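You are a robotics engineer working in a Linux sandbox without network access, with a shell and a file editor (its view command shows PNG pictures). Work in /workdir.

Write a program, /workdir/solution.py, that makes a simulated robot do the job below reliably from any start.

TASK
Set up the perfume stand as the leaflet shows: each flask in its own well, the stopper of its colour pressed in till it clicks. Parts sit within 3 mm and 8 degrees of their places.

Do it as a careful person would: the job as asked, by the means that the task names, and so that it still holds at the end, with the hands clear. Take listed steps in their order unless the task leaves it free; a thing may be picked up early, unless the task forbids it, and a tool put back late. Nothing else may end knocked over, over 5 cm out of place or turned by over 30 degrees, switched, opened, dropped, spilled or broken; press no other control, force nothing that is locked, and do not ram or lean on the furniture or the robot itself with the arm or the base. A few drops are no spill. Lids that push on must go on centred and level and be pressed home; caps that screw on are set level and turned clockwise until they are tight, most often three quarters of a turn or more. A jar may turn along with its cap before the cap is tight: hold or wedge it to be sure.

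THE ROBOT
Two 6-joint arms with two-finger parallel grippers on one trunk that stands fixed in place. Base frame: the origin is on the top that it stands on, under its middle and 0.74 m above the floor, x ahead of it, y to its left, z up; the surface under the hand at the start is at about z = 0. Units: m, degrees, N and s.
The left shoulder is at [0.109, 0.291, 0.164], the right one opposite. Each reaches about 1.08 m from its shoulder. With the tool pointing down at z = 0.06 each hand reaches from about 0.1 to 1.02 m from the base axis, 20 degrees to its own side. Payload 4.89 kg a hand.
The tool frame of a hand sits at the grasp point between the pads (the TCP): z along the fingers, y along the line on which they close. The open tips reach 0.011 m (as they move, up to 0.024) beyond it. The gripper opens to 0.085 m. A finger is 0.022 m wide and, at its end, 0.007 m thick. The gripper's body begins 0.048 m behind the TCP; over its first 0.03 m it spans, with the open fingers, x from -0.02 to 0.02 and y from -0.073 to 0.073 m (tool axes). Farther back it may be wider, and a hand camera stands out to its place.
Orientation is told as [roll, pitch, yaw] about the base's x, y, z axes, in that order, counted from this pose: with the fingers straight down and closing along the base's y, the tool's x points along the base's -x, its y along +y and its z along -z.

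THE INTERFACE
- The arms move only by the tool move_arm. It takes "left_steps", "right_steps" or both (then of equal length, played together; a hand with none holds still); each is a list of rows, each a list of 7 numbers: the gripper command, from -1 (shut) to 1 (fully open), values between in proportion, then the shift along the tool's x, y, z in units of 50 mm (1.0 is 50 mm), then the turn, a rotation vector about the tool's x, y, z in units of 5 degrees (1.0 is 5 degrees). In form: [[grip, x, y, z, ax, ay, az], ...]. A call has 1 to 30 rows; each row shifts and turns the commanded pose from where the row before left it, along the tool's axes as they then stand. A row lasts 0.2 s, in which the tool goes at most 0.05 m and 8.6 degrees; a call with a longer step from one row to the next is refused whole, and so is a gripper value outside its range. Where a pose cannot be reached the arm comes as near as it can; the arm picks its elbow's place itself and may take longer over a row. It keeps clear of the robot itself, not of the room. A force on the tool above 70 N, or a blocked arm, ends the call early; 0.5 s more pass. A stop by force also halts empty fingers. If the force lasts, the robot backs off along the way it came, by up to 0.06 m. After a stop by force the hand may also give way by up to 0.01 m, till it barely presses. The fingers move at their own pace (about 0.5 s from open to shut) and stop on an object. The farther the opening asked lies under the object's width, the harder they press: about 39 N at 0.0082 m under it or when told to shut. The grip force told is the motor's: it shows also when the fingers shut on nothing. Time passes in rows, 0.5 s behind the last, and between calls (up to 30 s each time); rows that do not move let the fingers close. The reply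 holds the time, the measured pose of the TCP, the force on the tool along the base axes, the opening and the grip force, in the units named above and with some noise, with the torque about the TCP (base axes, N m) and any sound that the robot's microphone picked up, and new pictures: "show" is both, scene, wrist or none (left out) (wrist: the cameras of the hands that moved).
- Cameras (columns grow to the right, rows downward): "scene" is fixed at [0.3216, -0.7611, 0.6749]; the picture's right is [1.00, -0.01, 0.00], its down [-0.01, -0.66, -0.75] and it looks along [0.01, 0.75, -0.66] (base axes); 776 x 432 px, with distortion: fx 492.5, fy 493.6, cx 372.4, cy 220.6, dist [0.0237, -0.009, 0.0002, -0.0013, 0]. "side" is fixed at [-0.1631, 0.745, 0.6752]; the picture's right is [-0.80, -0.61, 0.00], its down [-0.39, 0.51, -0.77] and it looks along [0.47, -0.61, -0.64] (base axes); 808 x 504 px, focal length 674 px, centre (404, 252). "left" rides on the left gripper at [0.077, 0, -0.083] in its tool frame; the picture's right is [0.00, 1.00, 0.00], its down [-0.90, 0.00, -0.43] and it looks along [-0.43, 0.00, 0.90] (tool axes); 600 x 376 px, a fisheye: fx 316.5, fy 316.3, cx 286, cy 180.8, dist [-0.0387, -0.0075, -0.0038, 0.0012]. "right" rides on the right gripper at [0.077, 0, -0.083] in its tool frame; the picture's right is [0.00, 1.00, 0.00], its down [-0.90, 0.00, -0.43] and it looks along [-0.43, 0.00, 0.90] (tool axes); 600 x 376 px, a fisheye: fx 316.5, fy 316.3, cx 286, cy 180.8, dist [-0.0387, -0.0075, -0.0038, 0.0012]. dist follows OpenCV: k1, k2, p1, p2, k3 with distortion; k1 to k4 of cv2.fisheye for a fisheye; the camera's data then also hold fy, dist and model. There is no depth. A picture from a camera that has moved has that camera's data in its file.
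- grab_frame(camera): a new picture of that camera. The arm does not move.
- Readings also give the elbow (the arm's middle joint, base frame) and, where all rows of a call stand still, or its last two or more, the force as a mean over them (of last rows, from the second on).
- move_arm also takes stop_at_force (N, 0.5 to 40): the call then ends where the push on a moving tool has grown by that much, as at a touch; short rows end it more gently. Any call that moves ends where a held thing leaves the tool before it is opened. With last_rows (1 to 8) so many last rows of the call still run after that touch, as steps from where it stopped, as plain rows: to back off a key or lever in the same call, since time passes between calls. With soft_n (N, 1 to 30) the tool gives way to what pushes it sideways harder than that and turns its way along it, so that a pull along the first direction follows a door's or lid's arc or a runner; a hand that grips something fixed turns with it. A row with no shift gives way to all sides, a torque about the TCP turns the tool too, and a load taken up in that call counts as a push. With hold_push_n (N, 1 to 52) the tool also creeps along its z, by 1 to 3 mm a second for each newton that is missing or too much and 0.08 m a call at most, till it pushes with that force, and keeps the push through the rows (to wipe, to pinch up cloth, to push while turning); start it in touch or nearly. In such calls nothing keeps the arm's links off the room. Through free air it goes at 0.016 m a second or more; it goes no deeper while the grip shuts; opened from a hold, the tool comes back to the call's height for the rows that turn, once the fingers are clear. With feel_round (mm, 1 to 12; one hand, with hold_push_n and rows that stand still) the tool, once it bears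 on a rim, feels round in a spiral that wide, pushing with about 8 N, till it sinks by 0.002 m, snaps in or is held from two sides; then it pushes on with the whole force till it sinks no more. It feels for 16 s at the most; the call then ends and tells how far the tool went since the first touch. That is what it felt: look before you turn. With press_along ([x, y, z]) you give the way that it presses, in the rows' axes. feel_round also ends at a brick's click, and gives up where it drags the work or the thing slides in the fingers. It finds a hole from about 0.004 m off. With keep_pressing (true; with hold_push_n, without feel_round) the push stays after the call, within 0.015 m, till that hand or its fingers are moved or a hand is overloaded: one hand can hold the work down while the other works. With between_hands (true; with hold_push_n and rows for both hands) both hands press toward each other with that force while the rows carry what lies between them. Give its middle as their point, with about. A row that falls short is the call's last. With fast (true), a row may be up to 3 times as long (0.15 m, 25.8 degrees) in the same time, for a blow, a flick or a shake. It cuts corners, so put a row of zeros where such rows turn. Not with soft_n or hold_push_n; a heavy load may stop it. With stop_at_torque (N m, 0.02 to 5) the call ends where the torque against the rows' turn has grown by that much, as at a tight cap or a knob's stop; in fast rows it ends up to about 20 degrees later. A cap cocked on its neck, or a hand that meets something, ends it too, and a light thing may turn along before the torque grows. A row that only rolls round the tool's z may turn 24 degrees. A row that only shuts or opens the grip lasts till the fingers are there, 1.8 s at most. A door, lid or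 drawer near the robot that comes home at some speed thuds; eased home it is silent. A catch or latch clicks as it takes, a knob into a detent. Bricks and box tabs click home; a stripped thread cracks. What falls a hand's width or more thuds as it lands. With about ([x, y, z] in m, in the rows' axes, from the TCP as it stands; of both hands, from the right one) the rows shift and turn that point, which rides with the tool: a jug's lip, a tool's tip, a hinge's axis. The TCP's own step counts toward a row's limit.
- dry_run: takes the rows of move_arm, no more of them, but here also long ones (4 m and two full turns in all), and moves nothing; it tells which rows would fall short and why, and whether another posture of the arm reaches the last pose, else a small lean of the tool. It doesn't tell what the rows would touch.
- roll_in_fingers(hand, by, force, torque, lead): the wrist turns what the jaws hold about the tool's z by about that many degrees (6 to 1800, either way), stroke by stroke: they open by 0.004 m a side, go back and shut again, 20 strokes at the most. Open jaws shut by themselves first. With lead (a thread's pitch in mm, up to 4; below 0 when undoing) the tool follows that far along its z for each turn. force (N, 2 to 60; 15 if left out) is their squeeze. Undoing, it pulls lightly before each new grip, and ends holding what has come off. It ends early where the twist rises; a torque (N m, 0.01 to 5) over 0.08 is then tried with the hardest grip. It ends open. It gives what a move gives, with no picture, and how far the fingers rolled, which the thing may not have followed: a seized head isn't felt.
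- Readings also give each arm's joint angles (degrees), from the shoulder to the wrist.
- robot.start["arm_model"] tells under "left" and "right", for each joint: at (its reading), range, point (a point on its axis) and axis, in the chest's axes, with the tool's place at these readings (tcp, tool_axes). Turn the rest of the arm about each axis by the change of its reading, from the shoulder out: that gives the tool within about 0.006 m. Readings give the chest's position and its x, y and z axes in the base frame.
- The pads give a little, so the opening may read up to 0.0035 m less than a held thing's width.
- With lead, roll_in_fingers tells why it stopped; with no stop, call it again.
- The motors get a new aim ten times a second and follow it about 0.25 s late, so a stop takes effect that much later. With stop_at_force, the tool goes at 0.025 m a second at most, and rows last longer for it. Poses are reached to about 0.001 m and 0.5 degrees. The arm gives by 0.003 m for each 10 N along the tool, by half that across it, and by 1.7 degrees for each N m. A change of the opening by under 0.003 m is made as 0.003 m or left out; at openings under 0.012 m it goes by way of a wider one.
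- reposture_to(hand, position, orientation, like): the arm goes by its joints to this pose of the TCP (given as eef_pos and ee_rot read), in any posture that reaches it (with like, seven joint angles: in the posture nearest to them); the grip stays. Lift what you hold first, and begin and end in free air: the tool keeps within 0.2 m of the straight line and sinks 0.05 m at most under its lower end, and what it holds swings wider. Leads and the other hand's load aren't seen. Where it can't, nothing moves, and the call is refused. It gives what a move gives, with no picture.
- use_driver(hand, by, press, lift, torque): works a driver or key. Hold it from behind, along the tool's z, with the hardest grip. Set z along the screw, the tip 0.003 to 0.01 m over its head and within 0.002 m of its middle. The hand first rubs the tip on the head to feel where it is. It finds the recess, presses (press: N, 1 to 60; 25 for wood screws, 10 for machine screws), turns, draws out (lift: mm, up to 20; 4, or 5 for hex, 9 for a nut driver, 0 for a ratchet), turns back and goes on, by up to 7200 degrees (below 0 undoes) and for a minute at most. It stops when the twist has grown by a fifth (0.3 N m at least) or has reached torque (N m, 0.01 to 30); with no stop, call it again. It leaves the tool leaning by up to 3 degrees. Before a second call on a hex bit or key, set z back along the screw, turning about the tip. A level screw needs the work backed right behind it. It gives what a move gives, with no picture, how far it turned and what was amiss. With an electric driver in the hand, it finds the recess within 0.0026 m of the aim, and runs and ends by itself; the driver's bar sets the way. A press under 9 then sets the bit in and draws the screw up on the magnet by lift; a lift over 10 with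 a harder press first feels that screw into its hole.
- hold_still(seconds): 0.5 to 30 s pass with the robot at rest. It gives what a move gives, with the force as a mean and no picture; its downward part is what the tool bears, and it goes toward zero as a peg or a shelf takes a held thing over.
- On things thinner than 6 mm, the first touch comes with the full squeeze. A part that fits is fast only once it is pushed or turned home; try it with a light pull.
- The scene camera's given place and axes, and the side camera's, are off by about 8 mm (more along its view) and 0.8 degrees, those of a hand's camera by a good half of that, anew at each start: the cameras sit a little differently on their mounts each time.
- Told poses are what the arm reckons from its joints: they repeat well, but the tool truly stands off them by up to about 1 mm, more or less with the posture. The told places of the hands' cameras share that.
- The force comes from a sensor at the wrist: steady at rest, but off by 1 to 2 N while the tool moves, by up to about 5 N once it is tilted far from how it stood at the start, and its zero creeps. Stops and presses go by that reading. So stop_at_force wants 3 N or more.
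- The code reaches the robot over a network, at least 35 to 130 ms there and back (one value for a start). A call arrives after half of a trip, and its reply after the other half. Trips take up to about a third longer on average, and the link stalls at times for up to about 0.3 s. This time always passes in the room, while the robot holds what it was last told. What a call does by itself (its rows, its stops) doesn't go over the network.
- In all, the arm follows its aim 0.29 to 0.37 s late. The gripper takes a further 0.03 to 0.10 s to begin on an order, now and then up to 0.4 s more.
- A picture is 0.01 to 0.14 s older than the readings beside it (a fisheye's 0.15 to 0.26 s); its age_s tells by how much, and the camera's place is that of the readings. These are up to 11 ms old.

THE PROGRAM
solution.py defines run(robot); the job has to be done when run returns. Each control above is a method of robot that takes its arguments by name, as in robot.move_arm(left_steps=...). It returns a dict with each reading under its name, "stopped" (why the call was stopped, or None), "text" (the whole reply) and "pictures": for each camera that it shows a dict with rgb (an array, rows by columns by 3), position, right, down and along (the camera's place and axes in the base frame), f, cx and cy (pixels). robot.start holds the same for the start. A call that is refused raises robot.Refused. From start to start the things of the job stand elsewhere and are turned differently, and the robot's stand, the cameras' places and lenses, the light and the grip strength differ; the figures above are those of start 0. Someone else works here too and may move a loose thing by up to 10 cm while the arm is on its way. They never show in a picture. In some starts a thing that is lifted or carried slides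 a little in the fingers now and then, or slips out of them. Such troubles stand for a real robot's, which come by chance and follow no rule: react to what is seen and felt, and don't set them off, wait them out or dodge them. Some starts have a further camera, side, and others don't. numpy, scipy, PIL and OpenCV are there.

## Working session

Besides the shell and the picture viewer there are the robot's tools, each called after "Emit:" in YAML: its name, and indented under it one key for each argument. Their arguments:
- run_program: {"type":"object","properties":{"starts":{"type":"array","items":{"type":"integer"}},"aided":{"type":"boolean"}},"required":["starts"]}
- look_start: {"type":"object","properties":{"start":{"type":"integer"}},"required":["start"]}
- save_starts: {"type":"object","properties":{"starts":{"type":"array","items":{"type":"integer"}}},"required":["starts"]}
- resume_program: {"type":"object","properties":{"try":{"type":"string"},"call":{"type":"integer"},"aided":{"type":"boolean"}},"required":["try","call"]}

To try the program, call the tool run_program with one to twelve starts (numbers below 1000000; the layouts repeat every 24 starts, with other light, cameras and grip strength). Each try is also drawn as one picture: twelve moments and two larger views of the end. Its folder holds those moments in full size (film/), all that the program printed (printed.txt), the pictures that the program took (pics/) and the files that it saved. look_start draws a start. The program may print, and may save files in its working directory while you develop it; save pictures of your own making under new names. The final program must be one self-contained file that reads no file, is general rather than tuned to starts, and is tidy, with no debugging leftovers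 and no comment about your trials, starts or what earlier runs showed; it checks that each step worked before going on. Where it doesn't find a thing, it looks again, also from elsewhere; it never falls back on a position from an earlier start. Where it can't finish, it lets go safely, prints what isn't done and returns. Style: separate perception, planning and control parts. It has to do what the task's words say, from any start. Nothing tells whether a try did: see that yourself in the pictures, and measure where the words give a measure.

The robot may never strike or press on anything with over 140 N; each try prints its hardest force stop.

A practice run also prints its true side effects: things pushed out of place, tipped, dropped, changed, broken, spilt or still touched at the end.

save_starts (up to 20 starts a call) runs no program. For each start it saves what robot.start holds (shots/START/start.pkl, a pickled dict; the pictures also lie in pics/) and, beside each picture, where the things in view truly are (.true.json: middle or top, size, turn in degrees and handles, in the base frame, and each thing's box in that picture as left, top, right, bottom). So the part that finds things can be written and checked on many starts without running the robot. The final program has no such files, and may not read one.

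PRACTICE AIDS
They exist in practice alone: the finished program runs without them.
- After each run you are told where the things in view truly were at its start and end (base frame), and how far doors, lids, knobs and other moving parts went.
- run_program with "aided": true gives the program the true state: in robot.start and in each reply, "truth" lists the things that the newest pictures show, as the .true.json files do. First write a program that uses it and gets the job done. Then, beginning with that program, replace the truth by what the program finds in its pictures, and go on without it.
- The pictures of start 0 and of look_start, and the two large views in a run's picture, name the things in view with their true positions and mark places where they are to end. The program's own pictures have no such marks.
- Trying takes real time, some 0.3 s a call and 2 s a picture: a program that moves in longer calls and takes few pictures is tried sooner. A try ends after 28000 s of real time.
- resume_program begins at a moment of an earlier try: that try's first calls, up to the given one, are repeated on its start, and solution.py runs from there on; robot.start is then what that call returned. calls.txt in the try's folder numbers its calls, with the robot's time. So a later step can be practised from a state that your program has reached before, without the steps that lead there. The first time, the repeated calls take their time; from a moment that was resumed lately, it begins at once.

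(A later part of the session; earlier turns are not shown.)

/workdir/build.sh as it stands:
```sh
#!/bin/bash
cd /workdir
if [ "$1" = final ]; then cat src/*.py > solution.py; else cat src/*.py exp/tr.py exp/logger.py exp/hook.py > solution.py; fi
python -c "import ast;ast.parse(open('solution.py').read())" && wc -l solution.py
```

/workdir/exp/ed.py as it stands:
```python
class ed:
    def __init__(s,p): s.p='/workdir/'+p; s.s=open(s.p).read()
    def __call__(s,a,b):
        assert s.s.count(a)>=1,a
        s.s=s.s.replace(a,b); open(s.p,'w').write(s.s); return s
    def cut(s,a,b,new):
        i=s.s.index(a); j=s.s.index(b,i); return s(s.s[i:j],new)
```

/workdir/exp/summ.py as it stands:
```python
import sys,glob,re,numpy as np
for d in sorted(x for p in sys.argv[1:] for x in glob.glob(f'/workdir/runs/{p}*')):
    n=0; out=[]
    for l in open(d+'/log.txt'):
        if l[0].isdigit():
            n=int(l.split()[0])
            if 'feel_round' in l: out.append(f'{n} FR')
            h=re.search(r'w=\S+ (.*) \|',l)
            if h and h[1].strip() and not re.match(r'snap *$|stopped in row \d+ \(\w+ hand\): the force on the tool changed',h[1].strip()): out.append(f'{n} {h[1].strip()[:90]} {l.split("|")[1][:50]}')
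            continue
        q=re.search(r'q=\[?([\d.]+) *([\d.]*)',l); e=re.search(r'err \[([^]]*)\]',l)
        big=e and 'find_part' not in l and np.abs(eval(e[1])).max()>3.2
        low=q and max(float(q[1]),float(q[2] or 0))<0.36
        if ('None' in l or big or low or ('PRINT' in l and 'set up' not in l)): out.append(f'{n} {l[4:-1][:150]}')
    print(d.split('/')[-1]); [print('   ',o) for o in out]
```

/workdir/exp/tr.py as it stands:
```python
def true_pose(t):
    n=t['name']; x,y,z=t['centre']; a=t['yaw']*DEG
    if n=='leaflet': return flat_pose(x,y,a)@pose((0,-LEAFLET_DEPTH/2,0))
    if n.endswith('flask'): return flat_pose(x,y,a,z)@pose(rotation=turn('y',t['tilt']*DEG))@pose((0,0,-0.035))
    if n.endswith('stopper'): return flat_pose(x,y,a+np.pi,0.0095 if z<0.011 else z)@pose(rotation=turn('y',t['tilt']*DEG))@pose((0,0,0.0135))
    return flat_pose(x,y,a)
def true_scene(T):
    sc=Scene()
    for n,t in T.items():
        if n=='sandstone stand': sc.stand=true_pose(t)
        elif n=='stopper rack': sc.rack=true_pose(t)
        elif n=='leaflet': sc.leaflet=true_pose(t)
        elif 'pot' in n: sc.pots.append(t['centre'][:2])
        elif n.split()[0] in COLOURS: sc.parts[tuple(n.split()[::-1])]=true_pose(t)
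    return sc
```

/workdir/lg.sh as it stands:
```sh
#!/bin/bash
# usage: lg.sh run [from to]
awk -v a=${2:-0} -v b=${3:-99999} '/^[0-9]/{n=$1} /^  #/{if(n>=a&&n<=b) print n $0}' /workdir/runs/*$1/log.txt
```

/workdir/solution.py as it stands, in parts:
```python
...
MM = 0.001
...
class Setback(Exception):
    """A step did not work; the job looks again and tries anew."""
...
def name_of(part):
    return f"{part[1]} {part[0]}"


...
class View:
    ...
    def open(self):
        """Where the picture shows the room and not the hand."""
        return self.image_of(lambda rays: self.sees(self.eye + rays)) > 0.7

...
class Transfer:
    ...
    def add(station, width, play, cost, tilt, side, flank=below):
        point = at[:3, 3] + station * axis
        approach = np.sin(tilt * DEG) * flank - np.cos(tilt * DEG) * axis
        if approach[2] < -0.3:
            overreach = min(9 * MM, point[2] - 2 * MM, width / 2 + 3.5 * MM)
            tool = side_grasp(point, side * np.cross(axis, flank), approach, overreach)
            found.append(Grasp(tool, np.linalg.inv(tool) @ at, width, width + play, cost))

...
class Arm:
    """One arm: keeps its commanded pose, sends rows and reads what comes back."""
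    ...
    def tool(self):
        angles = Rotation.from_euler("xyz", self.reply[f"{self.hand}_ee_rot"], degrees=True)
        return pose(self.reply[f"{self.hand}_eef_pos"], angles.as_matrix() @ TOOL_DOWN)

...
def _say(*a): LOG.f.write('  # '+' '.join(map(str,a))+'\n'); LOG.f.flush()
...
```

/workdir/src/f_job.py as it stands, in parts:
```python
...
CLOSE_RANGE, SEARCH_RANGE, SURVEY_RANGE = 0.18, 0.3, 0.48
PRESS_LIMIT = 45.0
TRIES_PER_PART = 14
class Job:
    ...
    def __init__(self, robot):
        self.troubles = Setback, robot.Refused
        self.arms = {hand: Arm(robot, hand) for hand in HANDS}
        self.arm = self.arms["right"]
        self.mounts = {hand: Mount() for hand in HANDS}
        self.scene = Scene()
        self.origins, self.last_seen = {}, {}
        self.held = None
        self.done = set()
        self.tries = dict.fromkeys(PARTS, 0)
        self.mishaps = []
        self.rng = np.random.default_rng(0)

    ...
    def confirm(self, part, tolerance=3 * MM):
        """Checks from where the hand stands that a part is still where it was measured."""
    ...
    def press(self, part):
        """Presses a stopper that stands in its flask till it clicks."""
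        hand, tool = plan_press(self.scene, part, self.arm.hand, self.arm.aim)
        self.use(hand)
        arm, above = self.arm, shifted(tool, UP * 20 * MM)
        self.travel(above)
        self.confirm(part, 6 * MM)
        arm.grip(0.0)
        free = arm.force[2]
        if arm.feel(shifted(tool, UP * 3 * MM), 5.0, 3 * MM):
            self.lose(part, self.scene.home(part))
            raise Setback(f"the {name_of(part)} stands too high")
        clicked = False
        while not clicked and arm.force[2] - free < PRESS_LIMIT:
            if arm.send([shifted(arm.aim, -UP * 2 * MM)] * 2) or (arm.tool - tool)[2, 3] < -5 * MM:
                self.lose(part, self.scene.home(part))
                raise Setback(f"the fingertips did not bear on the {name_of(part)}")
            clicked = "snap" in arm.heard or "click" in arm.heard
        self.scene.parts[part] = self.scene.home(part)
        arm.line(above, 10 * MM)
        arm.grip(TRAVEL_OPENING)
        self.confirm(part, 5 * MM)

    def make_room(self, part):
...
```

Emit:
run_program:
  starts: [76,63,64,65,66,67,68,69]
  aided: true

```text
start 76: the program ran to its end; ended at 754 s after 500 calls; force stops 0; side effects: none; picture: runs/018_start76/film.png
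truly, at the start (base frame, m): sandstone stand middle [0.306, 0.157, 0.018], turned -97.0 degrees; red flask middle [0.26, 0.389, 0.035], turned 70.0 degrees; orange flask middle [0.097, 0.058, 0.035], turned -166.0 degrees; green flask middle [0.399, 0.492, 0.035], turned -160.0 degrees; blue flask middle [0.163, 0.101, 0.035], turned 108.0 degrees; red stopper middle [0.231, -0.285, 0.01], turned -97.0 degrees; orange stopper middle [0.236, -0.047, 0.01], turned -145.0 degrees; green stopper middle [0.411, -0.098, 0.01], turned -84.0 degrees; blue stopper middle [0.141, -0.264, 0.01], turned -75.0 degrees; leaflet middle [0.592, 0.027, 0.133], turned -89.0 degrees; clay pot middle [0.66, 0.59, 0.046], turned -90.0 degrees; clay pot middle [0.64, -0.45, 0.046], turned -90.0 degrees
truly, at the end (base frame, m): sandstone stand middle [0.306, 0.157, 0.018], turned -97.0 degrees; red flask middle [0.326, 0.26, 0.054], turned 65.0 degrees; orange flask middle [0.318, 0.191, 0.054], turned -97.0 degrees; green flask middle [0.31, 0.121, 0.054], turned 143.0 degrees; blue flask middle [0.301, 0.051, 0.054], turned 84.0 degrees; red stopper middle [0.326, 0.26, 0.09], turned 85.0 degrees; orange stopper middle [0.318, 0.191, 0.09], turned -28.0 degrees; green stopper middle [0.31, 0.121, 0.09], turned -33.0 degrees; blue stopper middle [0.301, 0.051, 0.09], turned 103.0 degrees
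500 The perfume stand is set up.

start 63: the program ran to its end; ended at 617 s after 435 calls; force stops 0; side effects: none; picture: runs/018_start63/film.png
truly, at the start (base frame, m): sandstone stand middle [0.315, 0.096, 0.018], turned -92.0 degrees; red flask middle [0.217, 0.157, 0.035], turned 28.0 degrees; orange flask middle [0.309, 0.315, 0.035], turned -33.0 degrees; green flask middle [0.417, 0.073, 0.035], turned 157.0 degrees; blue flask middle [0.203, 0.29, 0.035], turned -149.0 degrees; red stopper middle [0.209, 0.0, 0.01], turned 123.0 degrees; orange stopper middle [0.142, -0.301, 0.01], turned -91.0 degrees; green stopper middle [0.174, -0.138, 0.01], turned -22.0 degrees; blue stopper middle [0.189, -0.26, 0.01], turned -131.0 degrees; leaflet middle [0.581, 0.043, 0.133], turned -95.0 degrees; clay pot middle [0.66, 0.59, 0.046], turned -90.0 degrees
truly, at the end (base frame, m): sandstone stand middle [0.315, 0.096, 0.018], turned -92.0 degrees; red flask middle [0.326, 0.201, 0.054], turned 34.0 degrees; orange flask middle [0.324, 0.131, 0.054], turned -92.0 degrees; green flask middle [0.322, 0.061, 0.054], turned 149.0 degrees; blue flask middle [0.32, -0.009, 0.054], turned -92.0 degrees; red stopper middle [0.326, 0.201, 0.09], turned -138.0 degrees; orange stopper middle [0.324, 0.131, 0.09], turned -171.0 degrees; green stopper middle [0.322, 0.061, 0.09], turned -164.0 degrees; blue stopper middle [0.32, -0.009, 0.09], turned -101.0 degrees
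435 The perfume stand is set up.

start 64: the program ran to its end; ended at 651 s after 422 calls; force stops 0; side effects: none; picture: runs/018_start64/film.png
truly, at the start (base frame, m): sandstone stand middle [0.293, -0.177, 0.018], turned -166.0 degrees; red flask middle [0.444, 0.182, 0.035], turned 71.0 degrees; orange flask middle [0.366, 0.052, 0.035], turned -162.0 degrees; green flask middle [0.244, 0.102, 0.035], turned -4.0 degrees; blue flask middle [0.154, -0.031, 0.035], turned 167.0 degrees; red stopper middle [0.393, -0.07, 0.01], turned -113.0 degrees; orange stopper middle [0.224, -0.493, 0.01], turned -98.0 degrees; green stopper middle [0.399, -0.292, 0.01], turned -49.0 degrees; blue stopper middle [0.363, -0.022, 0.01], turned -82.0 degrees; stopper rack middle [0.3, -0.38, 0.02], turned -90.0 degrees; leaflet middle [0.574, -0.125, 0.133], turned -95.0 degrees; clay pot middle [0.64, -0.6, 0.046], turned -90.0 degrees
truly, at the end (base frame, m): sandstone stand middle [0.293, -0.177, 0.018], turned -166.0 degrees; red flask middle [0.397, -0.159, 0.054], turned 41.0 degrees; orange flask middle [0.329, -0.176, 0.054], turned -166.0 degrees; green flask middle [0.261, -0.192, 0.054], turned -46.0 degrees; blue flask middle [0.194, -0.21, 0.054], turned -166.0 degrees; red stopper middle [0.397, -0.159, 0.09], turned 101.0 degrees; orange stopper middle [0.329, -0.176, 0.09], turned 104.0 degrees; green stopper middle [0.261, -0.192, 0.09], turned 92.0 degrees; blue stopper middle [0.194, -0.21, 0.09], turned 98.0 degrees
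422 The perfume stand is set up.

start 65: the program ran to its end; ended at 781 s after 521 calls; force stops 0; side effects: none; picture: runs/018_start65/film.png
truly, at the start (base frame, m): sandstone stand middle [0.358, 0.07, 0.018], turned 110.0 degrees; red flask middle [0.43, 0.413, 0.035], turned 45.0 degrees; orange flask middle [0.285, 0.304, 0.035], turned -134.0 degrees; green flask middle [0.399, 0.303, 0.035], turned 131.0 degrees; blue flask middle [0.157, 0.25, 0.035], turned -75.0 degrees; red stopper middle [0.236, -0.161, 0.01], turned 130.0 degrees; orange stopper middle [0.216, -0.321, 0.01], turned -95.0 degrees; green stopper middle [0.18, -0.088, 0.01], turned 142.0 degrees; blue stopper middle [0.225, -0.245, 0.01], turned 138.0 degrees; leaflet middle [0.608, 0.149, 0.133], turned -86.0 degrees; stopper rack middle [0.3, -0.23, 0.02], turned -90.0 degrees; clay pot middle [0.64, -0.45, 0.046], turned -90.0 degrees
truly, at the end (base frame, m): sandstone stand middle [0.357, 0.071, 0.018], turned 110.0 degrees; red flask middle [0.385, -0.031, 0.054], turned -23.0 degrees; orange flask middle [0.362, 0.035, 0.054], turned -160.0 degrees; green flask middle [0.338, 0.101, 0.054], turned 110.0 degrees; blue flask middle [0.314, 0.167, 0.054], turned -70.0 degrees; red stopper middle [0.385, -0.031, 0.09], turned -116.0 degrees; orange stopper middle [0.362, 0.035, 0.09], turned -166.0 degrees; green stopper middle [0.338, 0.101, 0.09], turned -132.0 degrees; blue stopper middle [0.314, 0.167, 0.09], turned -102.0 degrees
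351 Setback: the left arm stopped in row 8 (left hand): the held thing left the tool.
391 Setback: the red stopper is no longer where it was.
521 The perfume stand is set up.

start 66: the program ran to its end; ended at 714 s after 481 calls; force stops 0; side effects: none; picture: runs/018_start66/film.png
truly, at the start (base frame, m): sandstone stand middle [0.39, -0.058, 0.018], turned -98.0 degrees; red flask middle [0.149, 0.255, 0.035], turned 130.0 degrees; orange flask middle [0.23, 0.061, 0.035], turned -41.0 degrees; green flask middle [0.436, 0.224, 0.035], turned 179.0 degrees; blue flask middle [0.271, 0.241, 0.035], turned -88.0 degrees; red stopper middle [0.238, -0.269, 0.01], turned -159.0 degrees; orange stopper middle [0.192, -0.318, 0.01], turned -1.0 degrees; green stopper middle [0.244, -0.188, 0.01], turned -5.0 degrees; blue stopper middle [0.181, -0.251, 0.01], turned 8.0 degrees; leaflet middle [0.61, -0.018, 0.133], turned -89.0 degrees; clay pot middle [0.64, -0.55, 0.046], turned -90.0 degrees; stopper rack middle [0.309, -0.345, 0.02], turned -88.0 degrees
truly, at the end (base frame, m): sandstone stand middle [0.39, -0.058, 0.018], turned -98.0 degrees; red flask middle [0.412, 0.045, 0.054], turned 91.0 degrees; orange flask middle [0.403, -0.024, 0.054], turned -8.0 degrees; green flask middle [0.393, -0.094, 0.054], turned 143.0 degrees; blue flask middle [0.384, -0.163, 0.054], turned -98.0 degrees; red stopper middle [0.412, 0.045, 0.09], turned -161.0 degrees; orange stopper middle [0.403, -0.024, 0.09], turned -167.0 degrees; green stopper middle [0.393, -0.094, 0.09], turned 159.0 degrees; blue stopper middle [0.384, -0.163, 0.09], turned 166.0 degrees
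158 Setback: the left arm stopped in row 4 (left hand): the held thing left the tool.
481 The perfume stand is set up.

start 67: the program ran to its end; ended at 753 s after 485 calls; force stops 0; side effects: none; picture: runs/018_start67/film.png
truly, at the start (base frame, m): sandstone stand middle [0.15, 0.124, 0.018], turned 91.0 degrees; red flask middle [0.343, 0.18, 0.035], turned -129.0 degrees; orange flask middle [0.242, 0.017, 0.035], turned 91.0 degrees; green flask middle [0.329, 0.313, 0.035], turned 162.0 degrees; blue flask middle [0.435, 0.479, 0.035], turned -170.0 degrees; red stopper middle [0.356, -0.157, 0.01], turned 142.0 degrees; orange stopper middle [0.166, -0.242, 0.01], turned 134.0 degrees; green stopper middle [0.345, -0.04, 0.01], turned -140.0 degrees; blue stopper middle [0.22, -0.337, 0.01], turned -97.0 degrees; leaflet middle [0.536, 0.126, 0.133], turned -78.0 degrees; clay pot middle [0.59, -0.4, 0.046], turned -90.0 degrees; stopper rack middle [0.25, -0.18, 0.02], turned -90.0 degrees
truly, at the end (base frame, m): sandstone stand middle [0.15, 0.124, 0.018], turned 92.0 degrees; red flask middle [0.145, 0.019, 0.054], turned -149.0 degrees; orange flask middle [0.142, 0.089, 0.054], turned 92.0 degrees; green flask middle [0.141, 0.158, 0.054], turned 92.0 degrees; blue flask middle [0.139, 0.228, 0.054], turned 92.0 degrees; red stopper middle [0.145, 0.019, 0.09], turned 11.0 degrees; orange stopper middle [0.142, 0.089, 0.09], turned 139.0 degrees; green stopper middle [0.141, 0.158, 0.09], turned -169.0 degrees; blue stopper middle [0.139, 0.228, 0.09], turned -2.0 degrees
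93 Setback: the left arm stopped in row 4 (left hand): the held thing left the tool.
359 Setback: the left arm stopped in row 4 (left hand): the held thing left the tool.
485 The perfume stand is set up.

start 68: the program ran to its end; ended at 643 s after 426 calls; force stops 0; side effects: none; picture: runs/018_start68/film.png
truly, at the start (base frame, m): sandstone stand middle [0.229, -0.025, 0.018], turned 88.0 degrees; red flask middle [0.298, 0.341, 0.035], turned 179.0 degrees; orange flask middle [0.196, 0.325, 0.035], turned -41.0 degrees; green flask middle [0.312, 0.213, 0.035], turned 39.0 degrees; blue flask middle [0.34, 0.275, 0.035], turned 26.0 degrees; red stopper middle [0.136, -0.064, 0.01], turned -41.0 degrees; orange stopper middle [0.378, -0.217, 0.01], turned 162.0 degrees; green stopper middle [0.305, -0.202, 0.01], turned 1.0 degrees; blue stopper middle [0.348, -0.28, 0.01], turned 118.0 degrees; leaflet middle [0.551, 0.055, 0.133], turned -93.0 degrees; clay pot middle [0.61, 0.49, 0.046], turned -90.0 degrees; clay pot middle [0.59, -0.55, 0.046], turned -90.0 degrees; stopper rack middle [0.25, -0.33, 0.02], turned -90.0 degrees
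truly, at the end (base frame, m): sandstone stand middle [0.229, -0.025, 0.018], turned 88.0 degrees; red flask middle [0.217, -0.13, 0.054], turned 115.0 degrees; orange flask middle [0.22, -0.06, 0.054], turned -93.0 degrees; green flask middle [0.223, 0.011, 0.054], turned 27.0 degrees; blue flask middle [0.226, 0.08, 0.054], turned -93.0 degrees; red stopper middle [0.217, -0.13, 0.09], turned -23.0 degrees; orange stopper middle [0.22, -0.06, 0.09], turned -27.0 degrees; green stopper middle [0.223, 0.011, 0.09], turned 14.0 degrees; blue stopper middle [0.226, 0.08, 0.09], turned -26.0 degrees
426 The perfume stand is set up.

start 69: the program ran to its end; ended at 627 s after 436 calls; force stops 0; side effects: none; picture: runs/018_start69/film.png
truly, at the start (base frame, m): sandstone stand middle [0.334, -0.053, 0.018], turned -103.0 degrees; red flask middle [0.279, 0.358, 0.035], turned -179.0 degrees; orange flask middle [0.21, 0.322, 0.035], turned -96.0 degrees; green flask middle [0.323, 0.238, 0.035], turned -13.0 degrees; blue flask middle [0.171, 0.128, 0.035], turned 25.0 degrees; red stopper middle [0.23, -0.382, 0.01], turned 116.0 degrees; orange stopper middle [0.164, -0.066, 0.01], turned -47.0 degrees; green stopper middle [0.198, -0.319, 0.01], turned -149.0 degrees; blue stopper middle [0.398, -0.256, 0.01], turned 108.0 degrees; leaflet middle [0.575, 0.085, 0.133], turned -84.0 degrees; stopper rack middle [0.3, -0.33, 0.02], turned -90.0 degrees; clay pot middle [0.66, 0.49, 0.046], turned -90.0 degrees; clay pot middle [0.64, -0.55, 0.046], turned -90.0 degrees
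truly, at the end (base frame, m): sandstone stand middle [0.334, -0.053, 0.018], turned -103.0 degrees; red flask middle [0.365, 0.048, 0.054], turned 162.0 degrees; orange flask middle [0.35, -0.021, 0.054], turned -103.0 degrees; green flask middle [0.334, -0.088, 0.054], turned -43.0 degrees; blue flask middle [0.319, -0.158, 0.054], turned 77.0 degrees; red stopper middle [0.365, 0.048, 0.09], turned -162.0 degrees; orange stopper middle [0.35, -0.021, 0.09], turned 102.0 degrees; green stopper middle [0.334, -0.088, 0.09], turned 172.0 degrees; blue stopper middle [0.319, -0.158, 0.09], turned -58.0 degrees
436 The perfume stand is set up.
```

```bash
cd /workdir && export OMP_NUM_THREADS=1 && python exp/summ.py 018 | grep -v "sank and bears" | cut -c1-170; for r in runs/01[5678]_*; do echo -n "${r##*start}:$(grep -c ' snap' $r/log.txt) "; done; echo; grep -h ' snap' runs/01[5678]*/log.txt | sed 's/.*F=\[[^,]*,[^,]*, \([^]]*\)\].*| \([a-z_<]\{8\}\).*/\1 \2/' | sort -n | awk '{a[NR]=$0} END{print a[1],"|",a[int(NR/2)],"|",a[NR-3],a[NR-2],a[NR-1],a[NR]}'; grep -h ' snap' runs/01[5678]*/log.txt | sed 's/.*| //' | cut -c1-20 | sort | uniq -c
```

```text
018_start63
018_start64
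018_start65
    133 FR
    351 stopped in row 8 (left hand): the held thing left the tool; the commanded pose is now the   _reach<follow<travel<hover_over_home<insert_stopp
    351 PRINT Setback: the left arm stopped in row 8 (left hand): the held thing left the tool.
    391 track_part red stopper v=1 q=[0. 0.] None true [0.176, 0.102, 0.01] tilt 90
    391 PRINT Setback: the red stopper is no longer where it was.
018_start66
    158 stopped in row 4 (left hand): the held thing left the tool; the commanded pose is now the   _reach<follow<line<pick<move<advance<attempt<work
    158 PRINT Setback: the left arm stopped in row 4 (left hand): the held thing left the tool.
    210 track_part blue flask v=1 q=[0.35 0.  ] [0.383, -0.163, 0.054] tilt 0 err [0.3, 0.3, 0.0] dtilt 0
018_start67
    93 stopped in row 4 (left hand): the held thing left the tool; the commanded pose is now the   _reach<follow<line<pick<move<advance<attempt<work
    93 PRINT Setback: the left arm stopped in row 4 (left hand): the held thing left the tool.
    228 FR
    359 stopped in row 4 (left hand): the held thing left the tool; the commanded pose is now the   _reach<follow<travel<hover_over_home<insert_stopp
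    359 PRINT Setback: the left arm stopped in row 4 (left hand): the held thing left the tool.
    453 track_stand q=0.48 [0.146, 0.123] err [-3.9, -1.1] -0.6
018_start68
018_start69
018_start76
    105 FR
    176 track_part red flask v=1 q=[0. 0.] None true [0.223, 0.441, 0.035] tilt 0
44:4 45:4 46:3 47:4 48:4 49:4 50:4 51:4 57:4 46:4 52:4 53:4 54:4 55:4 56:4 58:4 59:4 63:4 64:4 65:4 66:4 67:4 68:4 69:4 76:4 
8.2 press<ad | 20.5 press<ad | 29.4 press<ad 30.1 press<ad 30.2 press<ad 31.4 press<ad
     99 press<advance<attemp
```

```bash
cd /workdir && grep -l "flask.*tilt \(8[0-9]\|9[0-9]\)" runs/*/log.txt; grep -H "held thing left" runs/*/log.txt | grep -v PRINT | sed 's/runs\///; s/\/log.txt//; s/stopped in \(row [0-9]*\).*|/\1/; s/<move.*//' | cut -c1-210
```

```text
runs/014_start42/log.txt
011_start2:48 t=76.5 r n=4  [0.3697, -0.4669, 0.0783] [-0.1, 0.2, -144.0] F=[-0.1, 0.2, 0.5] w=0.0  row 4 follow<line
013_start31:284 t=446.8 r n=5  [0.3414, 0.0025, 0.0711] [-0.1, 44.9, 142.9] F=[-0.7, -0.3, -1.2] w=0.0101  row 5 follow<line<pick<advance<work
013_start33:94 t=136.9 l n=4  [0.257, 0.0864, 0.1095] [0.2, -0.2, -86.1] F=[-0.4, 0.0, -0.6] w=0.0089  row 4 follow<line<pick<advance<work
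013_start33:344 t=457.1 l n=5  [0.2102, 0.1491, 0.0719] [0.1, 44.9, -36.9] F=[0.2, 1.3, -0.7] w=0.0092  row 5 follow<line<pick<advance<work
013_start34:149 t=231.9 r n=4  [0.1878, 0.2388, 0.1095] [-0.1, 0.4, 64.9] F=[0.2, 0.9, -0.5] w=0.01  row 4 follow<line<pick<advance<work
013_start36:73 t=119.0 l n=8  [0.251, 0.0218, 0.1292] [-0.2, -0.2, 82.3] F=[0.2, 0.4, 1.0] w=0.01  row 6 follow<travel<hover_over_home<seat_flask<advance<work
013_start36:284 t=453.8 l n=30  [0.4043, -0.1621, 0.1799] [22.4, -43.1, -69.2] F=[0.2, -0.8, -0.4] w=0.01 thud row 21 follow<travel<hover_over_home<insert_stopper<advance<work
014_start43:308 t=475.5 l n=16 {'stop_at_force': 4.0} [0.3473, -0.3605, 0.0523] [0.2, -15.8, 13.9] F=[0.6, 0.6, 0.1] w=0.0101  row 7 feel<lay_down
015_start45:406 t=640.2 r n=24  [0.4601, -0.2763, 0.0587] [-15.0, 13.6, -40.0] F=[0.6, 1.6, 0.4] w=0.01  row 8 _reach<follow<travel<hover_over_home<insert_stopper
015_start46:411 t=633.1 r n=22  [0.2344, -0.1793, 0.1404] [-33.5, -7.7, -71.7] F=[-1.6, 0.3, 1.1] w=0.0097  row 12 _reach<follow<travel<hover_over_home<insert_stopper
017_start55:274 t=419.3 r n=30  [0.2461, -0.031, 0.0872] [33.0, 4.6, 48.1] F=[0.2, -1.9, 0.0] w=0.01  row 27 _reach<follow<travel<hover_over_home<insert_stopper
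017_start58:96 t=164.1 l n=4  [0.4348, -0.0092, 0.1106] [-0.1, -0.3, -4.3] F=[0.3, 0.1, 0.0] w=0.0088  row 4 _reach<follow<line<pick
017_start58:440 t=664.5 r n=7  [0.4307, -0.2853, 0.0732] [0.1, 23.9, 83.5] F=[-0.6, 0.3, 0.4] w=0.0  row 6 _reach<follow<travel<lay_down
018_start65:351 t=531.7 l n=22  [0.2622, -0.0266, 0.0972] [34.3, 18.1, -8.5] F=[0.0, -1.9, -1.8] w=0.0092  row 8 _reach<follow<travel<hover_over_home<insert_stopper
018_start66:158 t=248.0 l n=4  [0.2704, 0.241, 0.1113] [-0.4, 0.0, -88.6] F=[0.1, 0.5, 0.2] w=0.0084  row 4 _reach<follow<line<pick
018_start67:93 t=166.9 l n=4  [0.3433, 0.1797, 0.1106] [0.1, 0.3, 38.3] F=[1.0, -0.1, 0.5] w=0.0099  row 4 _reach<follow<line<pick
018_start67:359 t=545.7 l n=28  [0.3703, -0.3142, 0.107] [-20.2, 40.7, -15.2] F=[-2.2, 0.4, -0.4] w=0.0093  row 4 _reach<follow<travel<hover_over_home<insert_stopper
```

```bash
cd /workdir && grep "flask.*tilt \(8[0-9]\|9[0-9]\)" runs/014_start42/log.txt | head -5 | cut -c1-160; cat > /tmp/e.py <<'EOF'
exec(open('/workdir/exp/ed.py').read())
ed('src/f_job.py')('PRESS_LIMIT = 45.0','PRESS_LIMIT = 48.0')("        self.done = set()\n","        self.pressed, self.done = set(), set()\n")('''        """Presses a stopper that stands in its flask till it clicks."""''','''        """Presses a stopper that stands in its flask till it clicks.

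        One that was pressed before, and bears the whole force again at its place, is home already.
        """''')('''        self.confirm(part, 5 * MM)
''','''        pressed_before = part in self.pressed
        self.pressed.add(part)
        self.confirm(part, 5 * MM)
        if not clicked and not pressed_before:
            raise Setback(f"the {name_of(part)} gave no click")
''')
EOF
python /tmp/e.py
cat > exp/faults.py <<'EOF'
_send=Arm.send; _F={}
def _faulty(s,tools,**o):
    if not _F: _F.update(rng=np.random.default_rng(int(abs(s.robot.start['pictures']['left']['f'])*1000)),n={'flask':0,'stopper':0})
    r=_F['rng']
    if JOB.held and len(tools)>7 and not o and _F['n'][JOB.held[0][0]]<2 and r.random()<0.6:
        _F['n'][JOB.held[0][0]]+=1; k=int(r.integers(2,len(tools)+1))
        st=_send(s,tools[:k])
        if st: return st
        _say('PRINT FAULT',JOB.held[0],np.round((s.tool@JOB.held[1])[:3,3],3))
        w=s.opening; s.opening=s.width+0.008; _send(s,[s.aim]*3); s.opening=w; _send(s,[s.aim]*2)
        return None if s.holds_something else 'stopped: dropped on purpose'
    return _send(s,tools,**o)
Arm.send=_faulty
EOF
./build.sh; cat exp/faults.py >> solution.py
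```

```text
  # find_part orange flask [0.26, 0.26, 0.26, 0.16, 0.11] [0.4, -0.023, 0.053] tilt 90 err [-2.0, -0.0, -1.5] dtilt 90
1986 solution.py
```

Emit:
run_program:
  starts: [70,71,72,73,74,75]
  aided: true

```text
start 70: the program ran to its end; ended at 941 s after 593 calls; force stops 0; side effects: none; picture: runs/019_start70/film.png
truly, at the start (base frame, m): sandstone stand middle [0.209, -0.132, 0.018], turned 25.0 degrees; red flask middle [0.323, 0.051, 0.035], turned 141.0 degrees; orange flask middle [0.081, 0.203, 0.035], turned -7.0 degrees; green flask middle [0.343, 0.174, 0.035], turned -16.0 degrees; blue flask middle [0.54, 0.11, 0.035], turned -90.0 degrees; red stopper middle [0.226, -0.527, 0.01], turned 81.0 degrees; orange stopper middle [0.391, -0.523, 0.01], turned 77.0 degrees; green stopper middle [0.351, -0.283, 0.01], turned 36.0 degrees; blue stopper middle [0.223, -0.473, 0.01], turned -57.0 degrees; brass pillar middle [0.28, -1.141, 0.051], turned -90.0 degrees; leaflet middle [0.563, -0.21, 0.133], turned -92.0 degrees; brass pillar middle [0.28, -1.187, 0.051], turned -90.0 degrees; clay pot middle [0.66, -0.93, 0.046], turned -90.0 degrees; brass pillar middle [0.28, -1.233, 0.051], turned -90.0 degrees; pillar rack middle [0.28, -1.21, 0.013], turned -90.0 degrees; clay pot middle [0.64, -0.65, 0.046], turned -90.0 degrees
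truly, at the end (base frame, m): sandstone stand middle [0.208, -0.131, 0.018], turned 26.0 degrees; red flask middle [0.11, -0.169, 0.054], turned 107.0 degrees; orange flask middle [0.173, -0.138, 0.054], turned -65.0 degrees; green flask middle [0.236, -0.108, 0.054], turned -35.0 degrees; blue flask middle [0.299, -0.078, 0.054], turned -155.0 degrees; red stopper middle [0.11, -0.169, 0.09], turned 95.0 degrees; orange stopper middle [0.173, -0.138, 0.09], turned 128.0 degrees; green stopper middle [0.236, -0.108, 0.09], turned -60.0 degrees; blue stopper middle [0.299, -0.078, 0.09], turned -60.0 degrees
102 Setback: the left arm stopped: dropped on purpose.
268 Setback: the right arm fell short.
274 Setback: the right arm stopped: dropped on purpose.
491 Setback: the orange stopper is no longer where it was.
593 The perfume stand is set up.

start 71: the program ran to its end; ended at 960 s after 621 calls; force stops 0; side effects: none; picture: runs/019_start71/film.png
truly, at the start (base frame, m): sandstone stand middle [0.293, -0.018, 0.018], turned -77.0 degrees; red flask middle [0.401, 0.34, 0.035], turned 143.0 degrees; orange flask middle [0.098, 0.273, 0.035], turned -125.0 degrees; green flask middle [0.329, 0.21, 0.035], turned 59.0 degrees; blue flask middle [0.062, 0.089, 0.035], turned 18.0 degrees; red stopper middle [0.417, -0.325, 0.01], turned 147.0 degrees; orange stopper middle [0.215, -0.223, 0.01], turned 23.0 degrees; green stopper middle [0.482, -0.33, 0.01], turned -1.0 degrees; blue stopper middle [0.306, -0.207, 0.01], turned 8.0 degrees; leaflet middle [0.535, 0.005, 0.133], turned -99.0 degrees; clay pot middle [0.64, -0.55, 0.046], turned -90.0 degrees; stopper rack middle [0.369, -0.365, 0.02], turned -79.0 degrees
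truly, at the end (base frame, m): sandstone stand middle [0.293, -0.018, 0.018], turned -77.0 degrees; red flask middle [0.277, 0.087, 0.054], turned 93.0 degrees; orange flask middle [0.293, 0.018, 0.054], turned -167.0 degrees; green flask middle [0.246, 0.158, 0.017], turned -138.0 degrees; blue flask middle [0.324, -0.118, 0.054], turned 103.0 degrees; red stopper middle [0.277, 0.087, 0.09], turned 116.0 degrees; orange stopper middle [0.293, 0.018, 0.09], turned -105.0 degrees; green stopper middle [0.482, -0.33, 0.01], turned -1.0 degrees; blue stopper middle [0.324, -0.118, 0.09], turned -77.0 degrees
100 Setback: the left arm stopped: dropped on purpose.
269 Setback: the green flask does not go into its well.
275 Setback: the right arm stopped: dropped on purpose.
305 Setback: no hand can take the green flask.
313 Setback: no hand can take the green flask.
322 Setback: no hand can take the green flask.
329 Setback: no hand can take the green flask.
336 Setback: no hand can take the green flask.
345 Setback: no hand can take the green flask.
354 Setback: no hand can take the green flask.
363 Setback: no hand can take the green flask.
371 Setback: no hand can take the green flask.
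378 Setback: no hand can take the green flask.
405 Setback: the left arm stopped: dropped on purpose.
455 Setback: the left arm stopped: dropped on purpose.
621 Not done: green flask, green stopper.

start 72: the program ran to its end; ended at 1174 s after 746 calls; force stops 0; side effects: rose stopper on the floor; picture: runs/019_start72/film.png
truly, at the start (base frame, m): sandstone stand middle [0.15, 0.177, 0.018], turned -12.0 degrees; red flask middle [0.246, 0.369, 0.035], turned 27.0 degrees; orange flask middle [0.375, -0.017, 0.035], turned -93.0 degrees; green flask middle [0.19, 0.46, 0.035], turned -76.0 degrees; blue flask middle [0.302, 0.313, 0.035], turned -178.0 degrees; red stopper middle [0.294, -0.092, 0.01], turned 135.0 degrees; orange stopper middle [0.329, 0.055, 0.01], turned -42.0 degrees; green stopper middle [0.214, -0.375, 0.01], turned -36.0 degrees; blue stopper middle [0.425, -0.095, 0.01], turned 15.0 degrees; clay pot middle [0.61, 0.59, 0.046], turned -90.0 degrees; leaflet middle [0.558, 0.027, 0.133], turned -91.0 degrees; stopper rack middle [0.25, -0.23, 0.02], turned -90.0 degrees
truly, at the end (base frame, m): sandstone stand middle [0.15, 0.177, 0.018], turned -12.0 degrees; red flask middle [0.049, 0.205, 0.054], turned 42.0 degrees; orange flask middle [0.118, 0.191, 0.054], turned -101.0 degrees; green flask middle [0.186, 0.178, 0.054], turned -71.0 degrees; blue flask middle [0.254, 0.163, 0.054], turned 168.0 degrees; red stopper middle [-0.953, -0.035, -0.73], turned -108.0 degrees; orange stopper middle [0.118, 0.191, 0.09], turned 180.0 degrees; green stopper middle [0.186, 0.178, 0.09], turned -97.0 degrees; blue stopper middle [0.254, 0.163, 0.09], turned -108.0 degrees
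101 Setback: the left arm stopped: dropped on purpose.
266 Setback: the left arm stopped: dropped on purpose.
329 Setback: the left arm stopped: dropped on purpose.
428 Setback: the red stopper is not found.
515 Setback: the red stopper is not found.
602 Setback: the red stopper is not found.
746 Not done: red stopper.

start 73: the program ran to its end; ended at 1000 s after 627 calls; force stops 0; side effects: none; picture: runs/019_start73/film.png
truly, at the start (base frame, m): sandstone stand middle [0.332, 0.007, 0.018], turned -92.0 degrees; red flask middle [0.261, 0.236, 0.035], turned 110.0 degrees; orange flask middle [0.172, 0.025, 0.035], turned 33.0 degrees; green flask middle [0.226, 0.108, 0.035], turned -76.0 degrees; blue flask middle [0.082, 0.111, 0.035], turned 144.0 degrees; red stopper middle [0.233, -0.407, 0.01], turned 123.0 degrees; orange stopper middle [0.435, -0.138, 0.01], turned 23.0 degrees; green stopper middle [0.245, -0.147, 0.01], turned 103.0 degrees; blue stopper middle [0.411, -0.03, 0.01], turned -42.0 degrees; leaflet middle [0.59, -0.009, 0.133], turned -88.0 degrees; stopper rack middle [0.3, -0.33, 0.02], turned -90.0 degrees; clay pot middle [0.66, 0.49, 0.046], turned -90.0 degrees
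truly, at the end (base frame, m): sandstone stand middle [0.331, 0.007, 0.018], turned -92.0 degrees; red flask middle [0.343, 0.112, 0.054], turned 97.0 degrees; orange flask middle [0.341, 0.042, 0.054], turned 88.0 degrees; green flask middle [0.339, -0.029, 0.054], turned -92.0 degrees; blue flask middle [0.336, -0.098, 0.054], turned 89.0 degrees; red stopper middle [0.343, 0.112, 0.09], turned 74.0 degrees; orange stopper middle [0.341, 0.042, 0.09], turned -178.0 degrees; green stopper middle [0.339, -0.029, 0.09], turned 160.0 degrees; blue stopper middle [0.336, -0.098, 0.09], turned -176.0 degrees
105 Setback: the left arm stopped: dropped on purpose.
315 Setback: the left arm stopped: dropped on purpose.
364 Setback: the left arm stopped: dropped on purpose.
627 The perfume stand is set up.

start 74: the program ran to its end; ended at 889 s after 586 calls; force stops 0; side effects: none; picture: runs/019_start74/film.png
truly, at the start (base frame, m): sandstone stand middle [0.322, -0.002, 0.018], turned -69.0 degrees; red flask middle [0.433, 0.35, 0.035], turned 170.0 degrees; orange flask middle [0.14, 0.294, 0.035], turned -38.0 degrees; green flask middle [0.168, 0.122, 0.035], turned -116.0 degrees; blue flask middle [0.127, 0.241, 0.035], turned -7.0 degrees; red stopper middle [0.248, -0.208, 0.01], turned -75.0 degrees; orange stopper middle [0.349, -0.482, 0.01], turned -144.0 degrees; green stopper middle [0.38, -0.348, 0.01], turned -106.0 degrees; blue stopper middle [0.39, -0.259, 0.01], turned 70.0 degrees; leaflet middle [0.595, 0.051, 0.133], turned -83.0 degrees; stopper rack middle [0.3, -0.33, 0.02], turned -90.0 degrees; clay pot middle [0.64, -0.55, 0.046], turned -90.0 degrees
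truly, at the end (base frame, m): sandstone stand middle [0.322, -0.002, 0.018], turned -69.0 degrees; red flask middle [0.291, 0.099, 0.054], turned 107.0 degrees; orange flask middle [0.317, 0.034, 0.054], turned -69.0 degrees; green flask middle [0.342, -0.032, 0.054], turned -129.0 degrees; blue flask middle [0.368, -0.097, 0.054], turned -69.0 degrees; red stopper middle [0.291, 0.099, 0.09], turned -149.0 degrees; orange stopper middle [0.317, 0.034, 0.09], turned -138.0 degrees; green stopper middle [0.342, -0.032, 0.09], turned 166.0 degrees; blue stopper middle [0.368, -0.097, 0.09], turned -145.0 degrees
103 Setback: the left arm stopped: dropped on purpose.
315 Setback: the right arm stopped: dropped on purpose.
367 Setback: the right arm stopped: dropped on purpose.
586 The perfume stand is set up.

start 75: the program ran to its end; ended at 1368 s after 883 calls; force stops 0; side effects: none; picture: runs/019_start75/film.png
truly, at the start (base frame, m): sandstone stand middle [0.306, 0.107, 0.018], turned -91.0 degrees; red flask middle [0.259, 0.45, 0.035], turned -4.0 degrees; orange flask middle [0.416, 0.154, 0.035], turned -124.0 degrees; green flask middle [0.212, 0.302, 0.035], turned -40.0 degrees; blue flask middle [0.141, 0.082, 0.035], turned -59.0 degrees; red stopper middle [0.444, 0.039, 0.01], turned 59.0 degrees; orange stopper middle [0.206, -0.329, 0.01], turned -120.0 degrees; green stopper middle [0.314, -0.184, 0.01], turned 171.0 degrees; blue stopper middle [0.262, -0.179, 0.009], turned -47.0 degrees; leaflet middle [0.582, 0.103, 0.133], turned -88.0 degrees; clay pot middle [0.64, -0.45, 0.046], turned -90.0 degrees; clay pot middle [0.66, 0.59, 0.046], turned -90.0 degrees
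truly, at the end (base frame, m): sandstone stand middle [0.306, 0.107, 0.018], turned -91.0 degrees; red flask middle [0.316, 0.212, 0.054], turned -3.0 degrees; orange flask middle [0.406, 0.419, 0.017], turned 90.0 degrees; green flask middle [0.314, 0.073, 0.054], turned -31.0 degrees; blue flask middle [0.312, 0.002, 0.054], turned -91.0 degrees; red stopper middle [0.316, 0.212, 0.09], turned -166.0 degrees; orange stopper middle [0.206, -0.329, 0.01], turned -120.0 degrees; green stopper middle [0.314, 0.073, 0.09], turned -136.0 degrees; blue stopper middle [0.312, 0.002, 0.09], turned -55.0 degrees
100 Setback: the left arm stopped: dropped on purpose.
363 Setback: the fingers touched something on the way to the orange flask.
377 Setback: the orange flask has shifted.
391 Setback: the fingers touched something on the way to the orange flask.
414 Setback: the right arm stopped: dropped on purpose.
472 Setback: the orange flask has shifted.
486 Setback: the fingers touched something on the way to the orange flask.
500 Setback: the fingers touched something on the way to the orange flask.
534 Setback: the fingers touched something on the way to the orange flask.
559 Setback: the right arm stopped: dropped on purpose.
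621 Setback: the right arm stopped in row 6 (right hand): the held thing left the tool.
734 Setback: the right arm stopped in row 9 (right hand): the held thing left the tool.
808 Setback: the blue stopper is no longer where it was.
883 Not done: orange flask, orange stopper.
```

```bash
cd /workdir && export OMP_NUM_THREADS=1 && ./lg.sh 019_start75 95 545 | grep -E "orange flask|PRINT" | cut -c1-170; grep -E "^(36[0-3]|39[01]|48[56]|499|500) " runs/019_start75/log.txt | cut -c1-200
```

```text
97  # track_held orange flask q=[0.59 0.59] [0.416, 0.155, 0.07] tilt 0 err [0.8, 0.6, -0.2] dtilt 0 prior  [0.8, 0.4, -0.5] dtilt 0
98  # PRINT FAULT ('flask', 'orange') [0.416 0.155 0.065]
100  # PRINT Setback: the left arm stopped: dropped on purpose.
114  # find_part orange flask [0.53, 0.32, 0.42, 0.04, 0.14] [0.379, 0.168, 0.017] tilt 90 err [-4.5, -9.4, -13.5] dtilt 27
126  # track_part orange flask v=3 q=[0.15 0.  ] None true [0.383, 0.177, 0.03] tilt 63
168  # find_part orange flask [0.35, 0.31, 0.11, 0.09, 0.17] [0.387, 0.174, 0.037] tilt 81 err [4.1, -3.1, 6.6] dtilt 18
179  # track_part orange flask v=3 q=[0.22 0.  ] None true [0.383, 0.177, 0.03] tilt 63
220  # find_part orange flask [0.35, 0.1, 0.12, 0.16, 0.29] [0.387, 0.174, 0.037] tilt 81 err [3.7, -2.9, 6.8] dtilt 18
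232  # track_part orange flask v=3 q=[0.3 0. ] [0.383, 0.176, 0.033] tilt 76 err [0.2, -0.8, 3.3] dtilt 13
336  # track_part orange flask v=3 q=[0.37 0.  ] [0.381, 0.178, 0.03] tilt 60 err [-2.1, 0.7, -0.1] dtilt -3
340  # track_part orange flask v=1 q=[0.38 0.  ] [0.382, 0.177, 0.03] tilt 60 err [-1.2, -0.1, -0.1] dtilt -3
343  # track_part orange flask v=1 q=[0.41 0.  ] [0.383, 0.178, 0.03] tilt 60 err [0.5, 0.9, -0.1] dtilt -3
356  # track_part orange flask v=1 q=[0.29 0.  ] [0.349, 0.346, 0.017] tilt 90 err [-0.5, 1.1, -0.5] dtilt -0
362  # track_part orange flask v=1 q=[0.33 0.  ] [0.35, 0.345, 0.017] tilt 90 err [-0.1, -0.0, -0.5] dtilt -0
363  # PRINT Setback: the fingers touched something on the way to the orange flask.
372  # track_part orange flask v=1 q=[0.3 0. ] [0.35, 0.347, 0.017] tilt 90 err [-1.2, 0.9, -0.5] dtilt -0
377  # track_part orange flask v=1 q=[0.34 0.  ] [0.351, 0.345, 0.017] tilt 90 err [-0.5, -0.9, -0.5] dtilt -0
377  # PRINT Setback: the orange flask has shifted.
385  # track_part orange flask v=1 q=[0.29 0.  ] [0.35, 0.347, 0.017] tilt 90 err [-1.0, 0.9, -0.5] dtilt -0
390  # track_part orange flask v=1 q=[0.37 0.  ] [0.35, 0.347, 0.017] tilt 90 err [-1.3, 0.7, -0.5] dtilt -0
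391  # PRINT Setback: the fingers touched something on the way to the orange flask.
399  # track_part orange flask v=1 q=[0.31 0.  ] [0.35, 0.347, 0.017] tilt 90 err [-1.1, 0.5, -0.5] dtilt -0
403  # track_part orange flask v=1 q=[0.34 0.  ] [0.35, 0.348, 0.017] tilt 90 err [-1.2, 0.7, -0.5] dtilt -0
406  # track_part orange flask v=1 q=[0.31 0.  ] [0.35, 0.347, 0.017] tilt 90 err [-1.3, 0.2, -0.5] dtilt -0
412  # PRINT FAULT ('flask', 'orange') [0.368 0.386 0.088]
414  # PRINT Setback: the right arm stopped: dropped on purpose.
431  # find_part orange flask [0.6, 0.29, 0.31, 0.21, 0.31] [0.459, 0.399, 0.017] tilt 90 err [-0.5, 8.0, -0.5] dtilt -0
443  # track_part orange flask v=3 q=[0.32 0.  ] [0.461, 0.391, 0.014] tilt 88 err [0.9, 0.2, -3.2] dtilt -2
446  # track_part orange flask v=1 q=[0.38 0.  ] [0.462, 0.391, 0.017] tilt 90 err [1.6, -0.3, -0.5] dtilt -0
451  # track_part orange flask v=1 q=[0.36 0.  ] [0.461, 0.391, 0.017] tilt 90 err [1.3, -0.3, -0.5] dtilt -0
454  # track_part orange flask v=1 q=[0.45 0.  ] [0.46, 0.391, 0.017] tilt 90 err [0.4, 0.1, -0.5] dtilt -0
466  # track_part orange flask v=1 q=[0.31 0.  ] [0.409, 0.404, 0.017] tilt 90 err [-0.4, 0.9, -0.5] dtilt -0
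472  # track_part orange flask v=1 q=[0.35 0.  ] [0.41, 0.402, 0.017] tilt 90 err [0.5, -1.0, -0.5] dtilt -0
472  # PRINT Setback: the orange flask has shifted.
480  # track_part orange flask v=1 q=[0.35 0.  ] [0.409, 0.404, 0.017] tilt 90 err [-0.4, 0.6, -0.5] dtilt -0
485  # track_part orange flask v=1 q=[0.33 0.  ] [0.409, 0.403, 0.017] tilt 90 err [0.2, -0.1, -0.5] dtilt -0
486  # PRINT Setback: the fingers touched something on the way to the orange flask.
495  # track_part orange flask v=1 q=[0.3 0. ] [0.409, 0.405, 0.017] tilt 90 err [-0.8, 0.7, -0.5] dtilt -0
499  # track_part orange flask v=1 q=[0.34 0.  ] [0.41, 0.404, 0.017] tilt 90 err [-0.5, 0.2, -0.5] dtilt -0
500  # PRINT Setback: the fingers touched something on the way to the orange flask.
508  # track_part orange flask v=1 q=[0.35 0.  ] [0.409, 0.406, 0.017] tilt 90 err [-0.9, 1.1, -0.5] dtilt -0
513  # track_part orange flask v=1 q=[0.38 0.  ] [0.409, 0.406, 0.017] tilt 90 err [-0.9, 0.9, -0.5] dtilt -0
516  # track_part orange flask v=1 q=[0.32 0.  ] [0.409, 0.406, 0.017] tilt 90 err [-1.1, 0.8, -0.5] dtilt -0
529  # track_part orange flask v=1 q=[0.35 0.  ] [0.405, 0.42, 0.017] tilt 90 err [-0.7, 1.5, -0.5] dtilt -0
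533  # track_part orange flask v=1 q=[0.29 0.  ] [0.405, 0.419, 0.017] tilt 90 err [-0.7, 0.4, -0.5] dtilt -0
534  # PRINT Setback: the fingers touched something on the way to the orange flask.
360 t=593.2 r n=1  [0.319, 0.3299, 0.0681] [-0.2, 38.2, -152.8] F=[1.7, -0.7, 1.1] w=0.03   | _faulty<_reach<follow<travel<pick<move<advance<attempt<work<attempt
361 t=594.2 r n=1  [0.319, 0.3299, 0.068] [-0.1, 38.2, -152.8] F=[1.9, -0.7, 1.2] w=0.03   | _faulty<picture<view<confirm<pick<move<advance<attempt<work<attempt
362 PIC right ('flask', 'orange') picture<view<confirm<pick<move<advance<attempt<work<attempt
363 t=596.6 r n=9 {'stop_at_force': 5.0} [0.3186, 0.33, 0.0429] [0.4, 38.1, -152.9] F=[1.7, -0.8, 1.1] w=0.03  stopped in row 9 (right hand): the force on the tool changed by as much as was asked; the
390 PIC right ('flask', 'orange') picture<view<confirm<pick<move<advance<attempt<work<attempt
391 t=630.0 r n=9 {'stop_at_force': 5.0} [0.3193, 0.3319, 0.0444] [-0.3, 38.1, -154.1] F=[1.8, -1.1, 1.3] w=0.03  stopped in row 9 (right hand): the force on the tool changed by as much as was asked; 
485 PIC right ('flask', 'orange') picture<view<confirm<pick<move<advance<attempt<work<attempt
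486 t=782.4 r n=9 {'stop_at_force': 5.0} [0.3791, 0.3854, 0.0428] [-0.4, 37.8, -148.8] F=[1.9, -1.0, 0.7] w=0.0308  stopped in row 9 (right hand): the force on the tool changed by as much as was asked
499 PIC right ('flask', 'orange') picture<view<confirm<pick<move<advance<attempt<work<attempt
500 t=800.0 r n=9 {'stop_at_force': 5.0} [0.3798, 0.3866, 0.0431] [-0.1, 37.8, -148.3] F=[1.5, -1.1, 0.9] w=0.0308  stopped in row 9 (right hand): the force on the tool changed by as much as was asked
```

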